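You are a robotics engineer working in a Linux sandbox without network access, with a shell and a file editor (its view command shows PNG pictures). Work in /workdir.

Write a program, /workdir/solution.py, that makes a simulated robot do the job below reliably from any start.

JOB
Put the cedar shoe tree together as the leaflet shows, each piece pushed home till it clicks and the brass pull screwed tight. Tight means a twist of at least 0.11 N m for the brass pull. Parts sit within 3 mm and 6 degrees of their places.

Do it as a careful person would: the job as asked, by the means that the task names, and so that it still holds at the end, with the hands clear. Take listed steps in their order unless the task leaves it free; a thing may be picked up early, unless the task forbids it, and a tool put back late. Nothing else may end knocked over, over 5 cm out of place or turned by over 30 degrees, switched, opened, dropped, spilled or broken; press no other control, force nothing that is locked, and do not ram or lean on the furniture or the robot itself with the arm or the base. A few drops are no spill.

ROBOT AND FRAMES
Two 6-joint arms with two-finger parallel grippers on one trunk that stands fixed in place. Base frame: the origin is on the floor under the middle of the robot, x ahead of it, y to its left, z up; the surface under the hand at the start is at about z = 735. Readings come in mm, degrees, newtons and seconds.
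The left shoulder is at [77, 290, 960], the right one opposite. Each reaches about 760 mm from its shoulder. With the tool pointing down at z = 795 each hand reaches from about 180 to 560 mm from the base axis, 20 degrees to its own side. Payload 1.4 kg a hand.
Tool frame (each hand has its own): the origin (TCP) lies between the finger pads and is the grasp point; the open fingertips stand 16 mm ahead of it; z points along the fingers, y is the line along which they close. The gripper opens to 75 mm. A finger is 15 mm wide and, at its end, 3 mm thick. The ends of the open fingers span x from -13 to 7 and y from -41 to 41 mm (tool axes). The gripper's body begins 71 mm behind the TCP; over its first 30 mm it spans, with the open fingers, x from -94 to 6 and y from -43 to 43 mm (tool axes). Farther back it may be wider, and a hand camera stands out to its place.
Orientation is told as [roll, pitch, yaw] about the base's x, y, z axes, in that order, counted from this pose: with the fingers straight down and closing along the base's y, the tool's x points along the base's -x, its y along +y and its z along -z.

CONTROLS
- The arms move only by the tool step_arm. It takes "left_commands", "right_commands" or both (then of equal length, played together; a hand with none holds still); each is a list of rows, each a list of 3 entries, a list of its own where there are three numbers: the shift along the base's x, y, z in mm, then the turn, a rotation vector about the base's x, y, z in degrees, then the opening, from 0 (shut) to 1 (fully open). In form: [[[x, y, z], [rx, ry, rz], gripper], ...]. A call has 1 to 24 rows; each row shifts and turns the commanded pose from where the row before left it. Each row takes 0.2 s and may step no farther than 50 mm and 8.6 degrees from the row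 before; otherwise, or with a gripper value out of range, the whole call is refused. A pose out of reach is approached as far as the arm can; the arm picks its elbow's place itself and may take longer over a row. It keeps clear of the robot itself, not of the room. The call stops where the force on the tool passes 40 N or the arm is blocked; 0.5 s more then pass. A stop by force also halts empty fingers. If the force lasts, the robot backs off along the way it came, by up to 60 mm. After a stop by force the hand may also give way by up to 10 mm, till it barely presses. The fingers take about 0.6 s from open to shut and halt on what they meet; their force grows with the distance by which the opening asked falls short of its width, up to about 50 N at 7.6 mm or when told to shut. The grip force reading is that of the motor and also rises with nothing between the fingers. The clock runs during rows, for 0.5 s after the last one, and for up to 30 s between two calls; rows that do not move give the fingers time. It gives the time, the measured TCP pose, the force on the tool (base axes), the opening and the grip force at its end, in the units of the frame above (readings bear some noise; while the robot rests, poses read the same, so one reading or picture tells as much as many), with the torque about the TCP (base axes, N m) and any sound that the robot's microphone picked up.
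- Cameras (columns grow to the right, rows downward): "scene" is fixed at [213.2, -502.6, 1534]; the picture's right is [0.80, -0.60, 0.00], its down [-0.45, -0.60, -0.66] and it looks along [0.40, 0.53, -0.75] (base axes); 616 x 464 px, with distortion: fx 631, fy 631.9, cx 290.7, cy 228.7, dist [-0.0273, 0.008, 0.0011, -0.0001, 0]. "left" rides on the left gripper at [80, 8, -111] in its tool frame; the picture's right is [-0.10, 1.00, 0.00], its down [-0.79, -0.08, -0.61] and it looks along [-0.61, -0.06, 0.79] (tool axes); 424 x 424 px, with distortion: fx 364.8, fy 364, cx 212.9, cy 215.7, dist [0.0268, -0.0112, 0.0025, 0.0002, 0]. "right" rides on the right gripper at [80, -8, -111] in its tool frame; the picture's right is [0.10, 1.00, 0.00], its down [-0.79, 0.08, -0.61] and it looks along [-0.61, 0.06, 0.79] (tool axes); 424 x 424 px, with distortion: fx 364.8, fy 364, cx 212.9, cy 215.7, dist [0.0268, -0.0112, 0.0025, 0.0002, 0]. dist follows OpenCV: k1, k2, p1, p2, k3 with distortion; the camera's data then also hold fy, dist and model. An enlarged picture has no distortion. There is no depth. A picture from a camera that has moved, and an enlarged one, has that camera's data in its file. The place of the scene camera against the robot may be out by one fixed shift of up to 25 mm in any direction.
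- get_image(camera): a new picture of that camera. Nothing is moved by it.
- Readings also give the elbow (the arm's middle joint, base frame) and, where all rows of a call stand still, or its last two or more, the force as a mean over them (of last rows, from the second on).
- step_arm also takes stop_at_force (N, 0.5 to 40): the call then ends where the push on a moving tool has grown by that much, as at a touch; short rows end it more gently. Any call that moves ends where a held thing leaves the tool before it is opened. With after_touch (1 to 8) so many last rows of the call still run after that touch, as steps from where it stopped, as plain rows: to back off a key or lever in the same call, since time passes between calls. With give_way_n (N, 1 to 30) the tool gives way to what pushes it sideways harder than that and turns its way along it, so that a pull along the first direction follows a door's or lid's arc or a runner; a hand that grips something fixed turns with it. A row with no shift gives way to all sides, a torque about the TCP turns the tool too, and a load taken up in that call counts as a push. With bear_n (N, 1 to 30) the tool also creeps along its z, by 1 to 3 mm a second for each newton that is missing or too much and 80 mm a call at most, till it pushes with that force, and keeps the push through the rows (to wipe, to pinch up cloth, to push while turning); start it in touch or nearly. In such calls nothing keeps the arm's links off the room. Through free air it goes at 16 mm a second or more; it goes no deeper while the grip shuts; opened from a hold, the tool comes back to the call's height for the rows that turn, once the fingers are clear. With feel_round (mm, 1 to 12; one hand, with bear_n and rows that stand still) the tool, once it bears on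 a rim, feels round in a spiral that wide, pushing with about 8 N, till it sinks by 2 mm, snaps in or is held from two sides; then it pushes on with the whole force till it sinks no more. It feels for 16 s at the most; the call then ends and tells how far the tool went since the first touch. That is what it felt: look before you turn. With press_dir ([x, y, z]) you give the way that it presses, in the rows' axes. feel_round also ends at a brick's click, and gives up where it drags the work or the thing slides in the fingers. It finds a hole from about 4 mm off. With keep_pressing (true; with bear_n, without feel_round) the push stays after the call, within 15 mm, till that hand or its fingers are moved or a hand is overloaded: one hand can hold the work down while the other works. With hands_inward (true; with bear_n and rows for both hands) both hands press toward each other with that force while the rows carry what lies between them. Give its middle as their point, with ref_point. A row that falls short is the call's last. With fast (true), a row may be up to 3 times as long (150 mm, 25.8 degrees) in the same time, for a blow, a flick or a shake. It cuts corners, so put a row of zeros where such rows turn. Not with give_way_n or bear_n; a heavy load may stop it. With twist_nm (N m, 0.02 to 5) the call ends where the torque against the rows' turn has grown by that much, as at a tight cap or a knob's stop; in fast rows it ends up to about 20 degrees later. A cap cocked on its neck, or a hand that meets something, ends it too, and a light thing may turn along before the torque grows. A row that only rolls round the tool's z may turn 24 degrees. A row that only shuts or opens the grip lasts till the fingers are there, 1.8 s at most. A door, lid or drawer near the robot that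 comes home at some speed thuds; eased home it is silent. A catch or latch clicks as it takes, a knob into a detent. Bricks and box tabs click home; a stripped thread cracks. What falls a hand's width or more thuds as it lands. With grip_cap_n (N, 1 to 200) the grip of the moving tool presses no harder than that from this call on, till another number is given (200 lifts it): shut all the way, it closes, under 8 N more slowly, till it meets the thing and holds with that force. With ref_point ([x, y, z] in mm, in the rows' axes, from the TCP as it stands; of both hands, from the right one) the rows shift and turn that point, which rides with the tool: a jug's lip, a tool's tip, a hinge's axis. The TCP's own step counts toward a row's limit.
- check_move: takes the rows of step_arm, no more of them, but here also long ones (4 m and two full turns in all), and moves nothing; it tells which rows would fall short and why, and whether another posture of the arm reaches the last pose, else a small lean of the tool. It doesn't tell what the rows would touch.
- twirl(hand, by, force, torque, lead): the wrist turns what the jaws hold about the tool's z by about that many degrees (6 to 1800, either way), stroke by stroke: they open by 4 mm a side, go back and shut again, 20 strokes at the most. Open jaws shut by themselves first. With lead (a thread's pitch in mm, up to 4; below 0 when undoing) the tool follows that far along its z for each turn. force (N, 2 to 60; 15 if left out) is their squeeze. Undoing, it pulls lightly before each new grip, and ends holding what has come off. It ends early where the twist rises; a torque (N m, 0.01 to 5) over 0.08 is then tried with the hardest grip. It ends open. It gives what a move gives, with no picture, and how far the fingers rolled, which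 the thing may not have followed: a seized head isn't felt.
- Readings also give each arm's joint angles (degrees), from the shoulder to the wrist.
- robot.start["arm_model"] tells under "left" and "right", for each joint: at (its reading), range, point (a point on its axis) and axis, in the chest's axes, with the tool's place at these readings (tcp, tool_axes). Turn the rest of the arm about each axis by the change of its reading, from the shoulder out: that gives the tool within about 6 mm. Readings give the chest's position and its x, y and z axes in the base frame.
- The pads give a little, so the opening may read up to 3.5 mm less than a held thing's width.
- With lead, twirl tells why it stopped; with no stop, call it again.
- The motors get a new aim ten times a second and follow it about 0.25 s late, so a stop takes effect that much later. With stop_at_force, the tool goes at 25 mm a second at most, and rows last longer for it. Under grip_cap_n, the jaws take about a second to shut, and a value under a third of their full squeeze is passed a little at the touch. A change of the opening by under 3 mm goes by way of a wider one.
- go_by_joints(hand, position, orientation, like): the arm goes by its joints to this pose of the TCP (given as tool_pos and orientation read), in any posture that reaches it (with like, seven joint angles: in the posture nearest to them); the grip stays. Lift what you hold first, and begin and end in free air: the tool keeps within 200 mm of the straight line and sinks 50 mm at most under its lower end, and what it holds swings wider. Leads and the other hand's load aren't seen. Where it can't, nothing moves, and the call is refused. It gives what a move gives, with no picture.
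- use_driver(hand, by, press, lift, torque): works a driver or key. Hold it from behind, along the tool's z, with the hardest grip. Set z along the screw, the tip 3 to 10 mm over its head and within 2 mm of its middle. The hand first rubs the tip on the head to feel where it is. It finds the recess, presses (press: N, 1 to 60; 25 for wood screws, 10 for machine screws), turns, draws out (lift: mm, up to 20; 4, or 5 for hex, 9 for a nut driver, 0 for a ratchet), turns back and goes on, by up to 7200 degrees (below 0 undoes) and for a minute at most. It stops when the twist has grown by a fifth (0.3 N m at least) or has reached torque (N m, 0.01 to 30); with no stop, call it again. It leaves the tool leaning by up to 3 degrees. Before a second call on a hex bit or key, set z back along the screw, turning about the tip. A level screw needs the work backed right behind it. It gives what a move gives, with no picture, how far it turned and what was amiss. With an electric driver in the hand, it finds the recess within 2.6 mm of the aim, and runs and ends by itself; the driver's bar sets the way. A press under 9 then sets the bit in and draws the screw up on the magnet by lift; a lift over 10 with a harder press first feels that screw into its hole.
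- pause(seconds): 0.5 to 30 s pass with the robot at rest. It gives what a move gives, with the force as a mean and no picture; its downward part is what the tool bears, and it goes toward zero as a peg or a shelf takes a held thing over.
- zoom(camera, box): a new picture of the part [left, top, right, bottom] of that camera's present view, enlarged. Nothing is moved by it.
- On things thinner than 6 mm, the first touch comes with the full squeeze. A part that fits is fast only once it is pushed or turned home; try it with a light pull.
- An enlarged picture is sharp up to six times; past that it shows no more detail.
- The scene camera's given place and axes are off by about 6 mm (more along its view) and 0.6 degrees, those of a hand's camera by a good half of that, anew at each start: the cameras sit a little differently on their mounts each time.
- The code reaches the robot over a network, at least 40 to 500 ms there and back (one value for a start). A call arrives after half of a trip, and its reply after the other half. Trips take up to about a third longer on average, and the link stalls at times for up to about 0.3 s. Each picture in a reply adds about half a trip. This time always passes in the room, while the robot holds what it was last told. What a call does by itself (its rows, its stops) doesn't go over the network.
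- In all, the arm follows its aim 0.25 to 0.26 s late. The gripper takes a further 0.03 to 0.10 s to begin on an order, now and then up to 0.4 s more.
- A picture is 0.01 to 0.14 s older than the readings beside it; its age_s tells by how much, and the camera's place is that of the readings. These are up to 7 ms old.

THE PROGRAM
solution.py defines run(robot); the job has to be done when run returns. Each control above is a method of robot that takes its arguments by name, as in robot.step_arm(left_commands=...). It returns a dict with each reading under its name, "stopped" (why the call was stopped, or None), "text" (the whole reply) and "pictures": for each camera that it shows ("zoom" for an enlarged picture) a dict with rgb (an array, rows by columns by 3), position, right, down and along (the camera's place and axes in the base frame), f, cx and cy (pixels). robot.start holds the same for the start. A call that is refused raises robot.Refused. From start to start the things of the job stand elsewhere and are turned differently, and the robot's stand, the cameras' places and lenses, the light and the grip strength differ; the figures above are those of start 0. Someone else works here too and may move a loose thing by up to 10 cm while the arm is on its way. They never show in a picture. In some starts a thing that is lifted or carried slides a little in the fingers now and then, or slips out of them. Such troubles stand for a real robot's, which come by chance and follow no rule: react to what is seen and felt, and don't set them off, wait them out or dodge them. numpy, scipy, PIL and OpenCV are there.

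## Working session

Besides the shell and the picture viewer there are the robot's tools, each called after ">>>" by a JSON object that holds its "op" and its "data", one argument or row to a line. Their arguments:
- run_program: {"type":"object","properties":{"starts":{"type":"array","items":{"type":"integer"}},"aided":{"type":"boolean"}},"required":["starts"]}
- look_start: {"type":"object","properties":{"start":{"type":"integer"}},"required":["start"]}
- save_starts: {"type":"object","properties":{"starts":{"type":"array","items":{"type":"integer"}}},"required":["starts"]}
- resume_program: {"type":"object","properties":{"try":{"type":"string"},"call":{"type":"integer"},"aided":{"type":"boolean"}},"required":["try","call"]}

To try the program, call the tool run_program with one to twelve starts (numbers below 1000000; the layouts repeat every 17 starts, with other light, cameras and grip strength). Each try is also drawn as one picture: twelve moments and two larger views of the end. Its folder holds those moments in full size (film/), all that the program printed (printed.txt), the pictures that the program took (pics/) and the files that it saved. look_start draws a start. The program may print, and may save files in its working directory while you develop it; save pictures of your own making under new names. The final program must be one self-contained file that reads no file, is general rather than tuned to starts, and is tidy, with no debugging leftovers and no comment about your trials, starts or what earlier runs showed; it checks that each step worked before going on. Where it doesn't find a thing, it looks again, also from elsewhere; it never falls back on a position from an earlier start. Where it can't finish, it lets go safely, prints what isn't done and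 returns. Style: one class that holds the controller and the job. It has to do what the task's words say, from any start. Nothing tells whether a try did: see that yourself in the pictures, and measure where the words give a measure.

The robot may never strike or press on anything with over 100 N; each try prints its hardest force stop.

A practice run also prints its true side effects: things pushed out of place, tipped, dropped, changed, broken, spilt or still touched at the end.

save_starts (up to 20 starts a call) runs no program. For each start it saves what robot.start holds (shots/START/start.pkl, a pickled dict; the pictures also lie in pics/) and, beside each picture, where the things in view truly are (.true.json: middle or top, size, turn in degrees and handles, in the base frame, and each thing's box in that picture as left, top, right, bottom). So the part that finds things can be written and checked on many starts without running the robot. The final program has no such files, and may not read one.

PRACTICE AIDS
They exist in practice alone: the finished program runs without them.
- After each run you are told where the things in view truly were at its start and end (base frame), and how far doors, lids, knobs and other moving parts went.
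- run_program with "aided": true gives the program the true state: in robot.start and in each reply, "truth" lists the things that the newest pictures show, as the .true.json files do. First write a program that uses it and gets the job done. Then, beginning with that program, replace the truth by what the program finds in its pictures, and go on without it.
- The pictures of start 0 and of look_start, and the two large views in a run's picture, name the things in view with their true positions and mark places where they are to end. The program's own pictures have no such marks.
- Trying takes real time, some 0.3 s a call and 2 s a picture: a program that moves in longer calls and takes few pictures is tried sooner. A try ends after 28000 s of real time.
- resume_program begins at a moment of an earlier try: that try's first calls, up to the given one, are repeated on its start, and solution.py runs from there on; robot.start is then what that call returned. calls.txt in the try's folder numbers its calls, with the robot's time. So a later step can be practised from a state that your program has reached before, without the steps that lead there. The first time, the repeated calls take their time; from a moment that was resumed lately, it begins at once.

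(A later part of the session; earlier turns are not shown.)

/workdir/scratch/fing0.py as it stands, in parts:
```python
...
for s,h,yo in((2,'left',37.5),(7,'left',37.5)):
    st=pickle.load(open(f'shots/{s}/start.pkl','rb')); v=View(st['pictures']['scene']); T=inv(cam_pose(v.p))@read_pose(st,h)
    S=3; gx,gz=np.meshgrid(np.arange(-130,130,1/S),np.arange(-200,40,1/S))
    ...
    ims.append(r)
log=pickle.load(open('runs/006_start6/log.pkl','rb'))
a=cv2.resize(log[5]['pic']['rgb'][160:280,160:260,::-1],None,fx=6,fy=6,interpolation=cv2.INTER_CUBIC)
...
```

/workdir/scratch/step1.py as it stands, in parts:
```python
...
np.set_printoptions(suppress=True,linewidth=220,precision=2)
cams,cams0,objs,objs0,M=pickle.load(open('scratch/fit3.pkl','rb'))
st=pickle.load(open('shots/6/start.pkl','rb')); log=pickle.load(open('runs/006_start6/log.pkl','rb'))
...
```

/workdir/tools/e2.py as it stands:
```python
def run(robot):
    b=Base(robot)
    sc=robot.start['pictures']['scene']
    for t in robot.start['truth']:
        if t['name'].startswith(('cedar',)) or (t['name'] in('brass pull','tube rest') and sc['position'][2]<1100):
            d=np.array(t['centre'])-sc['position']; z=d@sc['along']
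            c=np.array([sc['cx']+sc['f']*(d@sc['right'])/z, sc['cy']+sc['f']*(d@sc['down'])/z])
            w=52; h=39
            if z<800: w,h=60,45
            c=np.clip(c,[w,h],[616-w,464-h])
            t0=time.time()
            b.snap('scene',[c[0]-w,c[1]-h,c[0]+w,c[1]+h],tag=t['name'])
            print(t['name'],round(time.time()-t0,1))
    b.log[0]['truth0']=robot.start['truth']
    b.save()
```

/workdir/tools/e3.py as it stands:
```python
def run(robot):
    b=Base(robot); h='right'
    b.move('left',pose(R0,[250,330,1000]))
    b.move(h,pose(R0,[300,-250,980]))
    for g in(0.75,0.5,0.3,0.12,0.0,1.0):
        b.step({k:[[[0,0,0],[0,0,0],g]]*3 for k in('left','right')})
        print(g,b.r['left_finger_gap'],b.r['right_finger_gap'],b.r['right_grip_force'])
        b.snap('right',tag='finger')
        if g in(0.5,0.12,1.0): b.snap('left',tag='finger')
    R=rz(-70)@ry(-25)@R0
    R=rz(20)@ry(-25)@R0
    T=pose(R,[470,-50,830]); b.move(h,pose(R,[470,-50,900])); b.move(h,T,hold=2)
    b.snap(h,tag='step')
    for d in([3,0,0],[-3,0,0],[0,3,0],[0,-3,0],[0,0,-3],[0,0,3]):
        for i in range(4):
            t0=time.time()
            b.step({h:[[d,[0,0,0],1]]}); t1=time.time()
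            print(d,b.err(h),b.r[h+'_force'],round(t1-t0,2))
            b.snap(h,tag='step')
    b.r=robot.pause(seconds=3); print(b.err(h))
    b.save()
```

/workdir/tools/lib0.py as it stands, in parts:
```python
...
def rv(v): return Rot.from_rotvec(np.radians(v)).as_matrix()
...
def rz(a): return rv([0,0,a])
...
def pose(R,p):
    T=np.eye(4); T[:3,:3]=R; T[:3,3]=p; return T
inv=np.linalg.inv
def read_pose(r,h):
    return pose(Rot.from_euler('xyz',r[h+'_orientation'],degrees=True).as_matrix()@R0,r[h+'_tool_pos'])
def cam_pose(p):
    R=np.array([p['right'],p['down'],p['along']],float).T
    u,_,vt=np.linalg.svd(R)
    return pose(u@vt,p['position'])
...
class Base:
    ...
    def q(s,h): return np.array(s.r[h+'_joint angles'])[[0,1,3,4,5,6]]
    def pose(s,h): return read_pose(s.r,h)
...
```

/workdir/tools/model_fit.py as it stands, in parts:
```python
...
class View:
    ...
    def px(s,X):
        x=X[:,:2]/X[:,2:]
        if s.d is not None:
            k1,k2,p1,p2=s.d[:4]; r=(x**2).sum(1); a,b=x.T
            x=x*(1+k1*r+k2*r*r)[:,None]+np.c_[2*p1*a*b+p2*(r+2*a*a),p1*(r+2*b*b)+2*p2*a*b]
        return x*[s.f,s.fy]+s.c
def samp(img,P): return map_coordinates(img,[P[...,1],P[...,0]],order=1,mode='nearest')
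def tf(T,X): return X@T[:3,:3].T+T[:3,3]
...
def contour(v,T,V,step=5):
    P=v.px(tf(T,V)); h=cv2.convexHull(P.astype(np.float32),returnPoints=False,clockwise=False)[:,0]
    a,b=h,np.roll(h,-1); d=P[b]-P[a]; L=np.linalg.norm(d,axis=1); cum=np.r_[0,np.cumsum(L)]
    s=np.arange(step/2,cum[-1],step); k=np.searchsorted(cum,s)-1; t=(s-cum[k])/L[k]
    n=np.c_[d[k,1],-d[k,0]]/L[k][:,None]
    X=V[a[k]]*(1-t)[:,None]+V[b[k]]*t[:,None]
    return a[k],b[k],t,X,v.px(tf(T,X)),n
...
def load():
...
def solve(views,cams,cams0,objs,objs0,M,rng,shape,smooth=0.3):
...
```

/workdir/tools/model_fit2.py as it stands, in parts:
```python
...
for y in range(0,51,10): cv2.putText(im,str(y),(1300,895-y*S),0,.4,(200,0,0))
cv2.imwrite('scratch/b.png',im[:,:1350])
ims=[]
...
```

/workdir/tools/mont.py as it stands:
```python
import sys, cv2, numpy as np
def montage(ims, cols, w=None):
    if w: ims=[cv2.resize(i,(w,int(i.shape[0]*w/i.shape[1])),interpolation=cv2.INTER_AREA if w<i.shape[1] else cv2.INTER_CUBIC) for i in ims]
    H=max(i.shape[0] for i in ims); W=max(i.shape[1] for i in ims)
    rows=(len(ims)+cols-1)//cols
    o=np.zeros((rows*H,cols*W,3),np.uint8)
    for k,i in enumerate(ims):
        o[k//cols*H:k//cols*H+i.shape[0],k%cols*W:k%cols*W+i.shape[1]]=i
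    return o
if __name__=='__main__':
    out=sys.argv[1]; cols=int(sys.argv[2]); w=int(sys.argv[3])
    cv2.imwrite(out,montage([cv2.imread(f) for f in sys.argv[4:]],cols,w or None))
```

View /workdir/scratch/a.png

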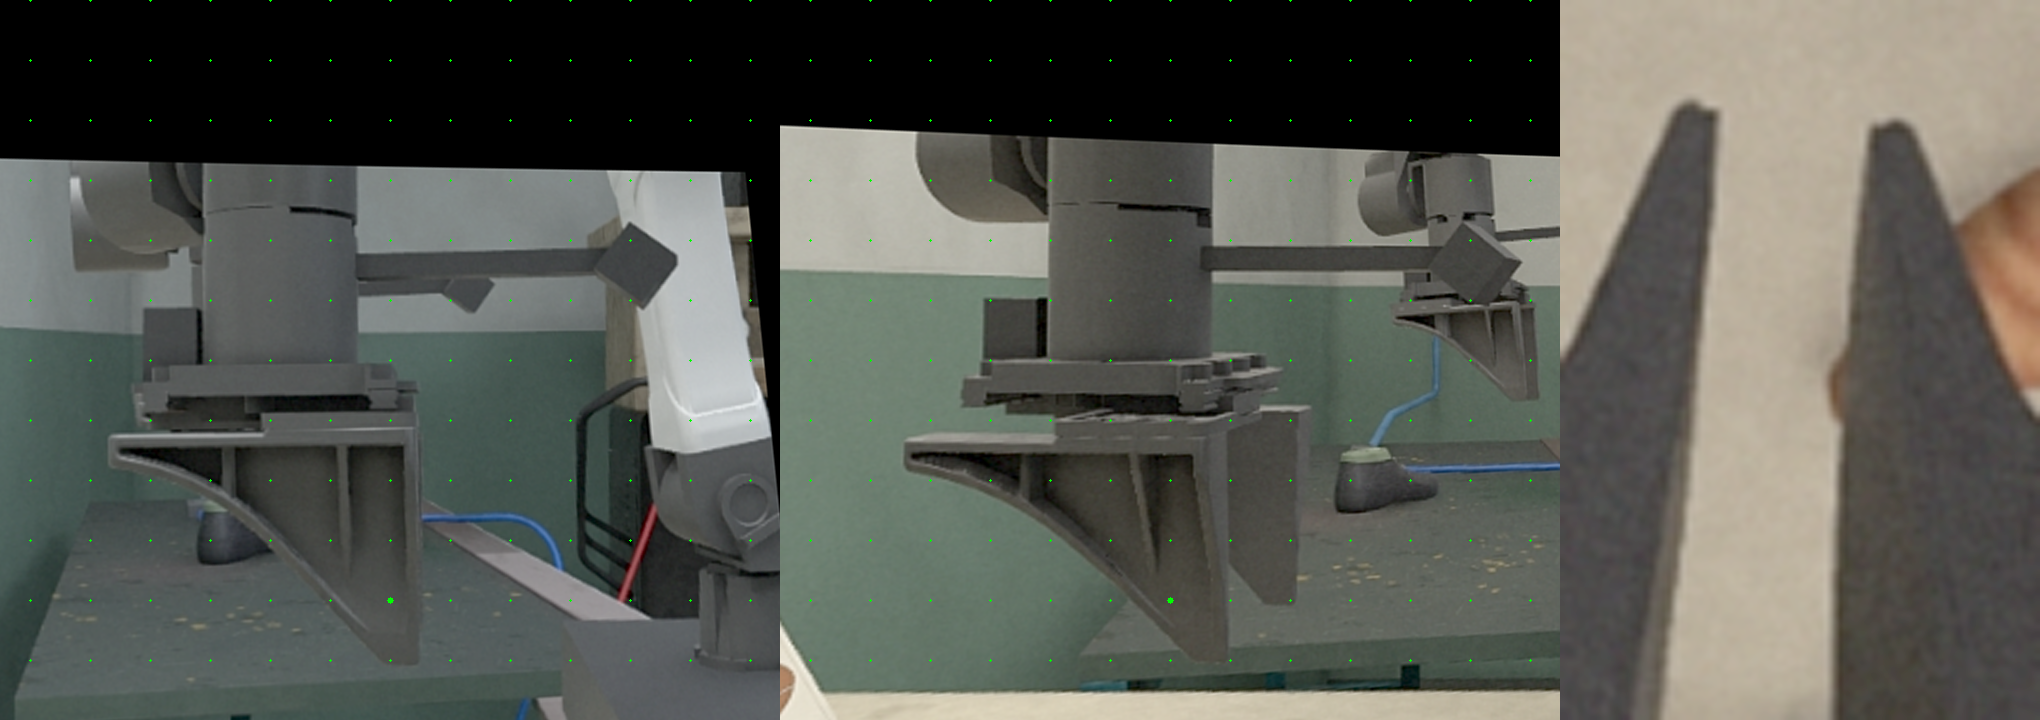

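```bash
cd /workdir; cat > tools/fing_fit.py <<'E'
import sys,warnings; sys.path.insert(0,'tools'); warnings.simplefilter('ignore')
from model_fit import *
from scipy.optimize import least_squares
np.set_printoptions(suppress=True,linewidth=220,precision=2)
data=[]
for s in range(17):
    st=pickle.load(open(f'shots/{s}/start.pkl','rb'))
    for h in('left','right'): data.append((View(st['pictures'][h]),(s,h),st[h+'_finger_gap'],inv(read_pose(st,h))@cam_pose(st['pictures'][h])))
for e in pickle.load(open('runs/006_start6/log.pkl','rb')):
    if e['tag']=='finger':
        for k in range(3): data.append((View(e['pic']),(6,e['cam']),e['r'][e['cam']+'_finger_gap'],inv(read_pose(e['r'],e['cam']))@cam_pose(e['pic'])))
NOM={h:np.mean([d[3] for d in data if d[1][1]==h],0) for h in('left','right')}
print(NOM)
# levels: z, front x, back x, inner y, outer y front
L=np.array([[16,4,-5,0,2.5],[12,6.5,-8,0,3],[0,6.5,-17,0,4],[-12,6.5,-28,0,5.2],[-20,6.5,-37,0.2,7],[-35,6.5,-53,.5,12],[-52,6.5,-92,1,20]],float)
def pieces(L,gap,sg):
    lv=[np.array([[xf,yi,z],[xb,yi,z],[xf,yo,z],[xb,yo,z]])+[0,gap/2,0] for z,xf,xb,yi,yo in L]
    return [np.vstack(lv[:4])*[1,sg,1]]+[np.vstack(lv[i:i+2])*[1,sg,1] for i in range(3,len(L)-1)]
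keys=sorted({d[1] for d in data}); mount={k:np.zeros(6) for k in keys}
def camT(k,m): C=NOM[k[1]]; u,_,vt=np.linalg.svd(C[:3,:3]); return pose(u@vt@rv(m[3:]),C[:3,3]+m[:3])
def dark_edges(v,P,n,rng):
    s=np.arange(-rng-3,rng+3.01,0.5); Q=P[:,None]+n[:,None]*s[None,:,None]; g=samp(v.rgb[...,0],Q)
    d=gaussian_filter1d(g,1.6,axis=1,order=1)
    sc=d[:,6:-6]*((g[:,:-12]<0.55*v.g0)&(g[:,12:]>0.7*v.g0))
    k=sc.argmax(1); i=np.arange(len(P)); ok=sc[i,k]>2; k=k+6
    d0,d1,d2=d[i,k-1],d[i,k],d[i,k+1]
    return s[k]+0.5*np.clip(0.5*(d0-d2)/(d0-2*d1+d2-1e-9),-1,1),ok
L0=L.copy()
for it,rng in enumerate([25]*4+[10]*3+[4]*4+[2]*5):
    nL=L.size; N=nL+6*len(keys); H=np.zeros((N,N)); g=np.zeros(N); allr=[]
    for v,k,gap,_ in data:
        T=inv(camT(k,mount[k])); v.dbg=[]
        for sg in(1,-1):
            ps=pieces(L,gap,sg); hulls=[cv2.convexHull(v.px(tf(T,V)).astype(np.float32)) for V in ps]
            dV=[[(a-b)/.01 for a,b in zip(pieces(L+.01*np.eye(nL)[j].reshape(L.shape),gap,sg),ps)] for j in range(nL)]
            for pi,V in enumerate(ps):
                a,b,t,X,P,n=contour(v,T,V,2 if pi==0 else 6)
                vis=np.array([all(cv2.pointPolygonTest(h,tuple(map(float,p+nn*1.5)),False)<0 for j,h in enumerate(hulls) if j!=pi) for p,nn in zip(P,n)])&(P[:,1]<330)&(P.min(1)>5)&(P[:,0]<418)
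                off,ok=dark_edges(v,P,n,rng); ok&=vis; v.dbg.append((P[vis],n,off,ok[vis]))
                if not ok.any(): continue
                a,b,t,X,n,off=[q[ok] for q in(a,b,t,X,n,off)]; Xc=tf(T,X)
                G=np.c_[n,-(n*Xc[:,:2]).sum(1)/Xc[:,2]]*(v.f/Xc[:,2:]); Go=G@T[:3,:3]
                J=np.zeros((len(a),N)); i=nL+6*keys.index(k); J[:,i:i+3]=-Go; J[:,i+3:i+6]=-np.cross(Xc,G)*np.pi/180
                for j in range(nL): D=dV[j][pi]; J[:,j]=((D[a]*(1-t)[:,None]+D[b]*t[:,None])*Go).sum(1)
                w=1/(1+(off/(.3*rng))**2)/(1 if pi==0 else 2)**2; H+=J.T@(J*w[:,None]); g+=J.T@(w*off)
                if pi==0: allr.append(off)
    sg=np.tile([.01,1.5,2,.5,2],(len(L),1)); sg[:3,3]=.02; sg[1,0]=2; sg[4:,4]=6; sg[2:4,1]=.2
    if it<3: sg*=0.05
    sg=np.r_[sg.ravel(),np.tile([3,3,3,.35,.35,.35],len(keys))]; x=np.r_[(L-L0).ravel(),np.concatenate([mount[k] for k in keys])]
    d=np.linalg.solve(H+np.diag(1/sg**2),g-x/sg**2); L+=d[:nL].reshape(L.shape)
    for i,k in enumerate(keys): mount[k]+=d[nL+6*i:nL+6*i+6]
r=np.concatenate(allr); print(len(r),r.std(),np.median(abs(r))); print(L)
m=np.array([mount[k] for k in keys]); print(m.mean(0),m.std(0)); print(mount[6,'right'],mount[6,'left'])
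ims=[]
for v,*_ in data[:4]+data[34::6]:
    im=cv2.resize(v.p['rgb'][130:350,40:380,::-1],None,fx=2,fy=2)
    for P,n,off,ok in v.dbg:
        for p,o in zip(P,ok): cv2.circle(im,tuple(np.round(((p-[40,130])*2+.5)*4).astype(int)),4,(0,255,0) if o else (255,0,255),-1,cv2.LINE_AA,2)
    ims.append(im)
cv2.imwrite('scratch/a.png',montage(ims[2:8],3))
# pull, tube and rest on rectified planes
views,_,truth=load(); cams,cams0,objs,objs0,M=pickle.load(open('scratch/fit3.pkl','rb'))
ims=[]
for v in views:
    if v.tag in('brass pull','tube rest') and v.start in(2,13,7):
        t=[t for c in('scene','left','right') for t in json.load(open(f'shots/{v.start}/pics/000_{c}.true.json'))['things'] if t['name']==v.tag][0]
        C=cams[v.key]; c=np.array(t['centre'])*[1,1,0]+[0,0,735]
        if v.tag=='brass pull':
            d=c+[0,0,15]-C[:3,3]; a=np.cross(d,[0,0,1]); a/=np.linalg.norm(a); print('elev',np.degrees(np.arcsin(d[2]/np.linalg.norm(d))))
            S=10; gx,gy=np.meshgrid(np.arange(-20,20,1/S),np.arange(35,-5,-1/S)); X=c+gx.reshape(-1,1)*a+gy.reshape(-1,1)*[0,0,1]; st=50
        else:
            S=5; gx,gy=np.meshgrid(np.arange(-60,60,1/S),np.arange(40,-40,-1/S)); X=c+np.c_[gx.ravel(),gy.ravel(),0*gx.ravel()+18]@rz(t['yaw']).T; st=50
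        P=v.px(tf(inv(C),X)).reshape(*gx.shape,2).astype(np.float32); r=cv2.remap(v.p['rgb'][...,::-1],P[...,0],P[...,1],cv2.INTER_CUBIC)
        for x in range(0,600,st):
            for y in range(0,400,st): cv2.circle(r,(x,y),1,(0,0,255),-1)
        ims.append(r)
cv2.imwrite('scratch/b.png',montage(ims[0::2]+ims[1::2],3))
E
time python3 tools/fing_fit.py
```

```text
{'left': array([[  -0.1 ,   -0.79,   -0.61,   80.22],
       [   1.  ,   -0.08,   -0.06,    8.17],
       [   0.  ,   -0.61,    0.79, -111.21],
       [   0.  ,    0.  ,    0.  ,    1.  ]]), 'right': array([[   0.1 ,   -0.79,   -0.61,   80.25],
       [   1.  ,    0.08,    0.06,   -8.08],
       [   0.  ,   -0.61,    0.79, -110.24],
       [   0.  ,    0.  ,    0.  ,    1.  ]])}
8220 0.3758028751160266 0.09840613231062889
[[ 16.     3.46  -3.26   0.04   2.5 ]
 [ 15.31   6.36  -5.3    0.01   2.67]
 [  0.     6.5  -18.65   0.04   4.  ]
 [-12.     6.28 -29.63   0.86   7.66]
 [-20.     6.88 -34.77   0.91  10.53]
 [-35.     6.76 -49.65   1.71  16.93]
 [-52.     6.5  -92.     1.49  24.36]]
[ 1.   -0.22 -0.19 -0.01  0.1   0.05] [3.67 2.05 4.24 0.17 0.14 0.21]
[ 1.99  1.21  2.55  0.05  0.51 -0.05] [ 0.25 -0.37  2.38  0.04  0.39  0.31]
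elev -24.75022142324373
elev -16.422161810524525
elev -18.33118833152146
real	0m20.002s
user	0m35.818s
sys	0m1.213s
```

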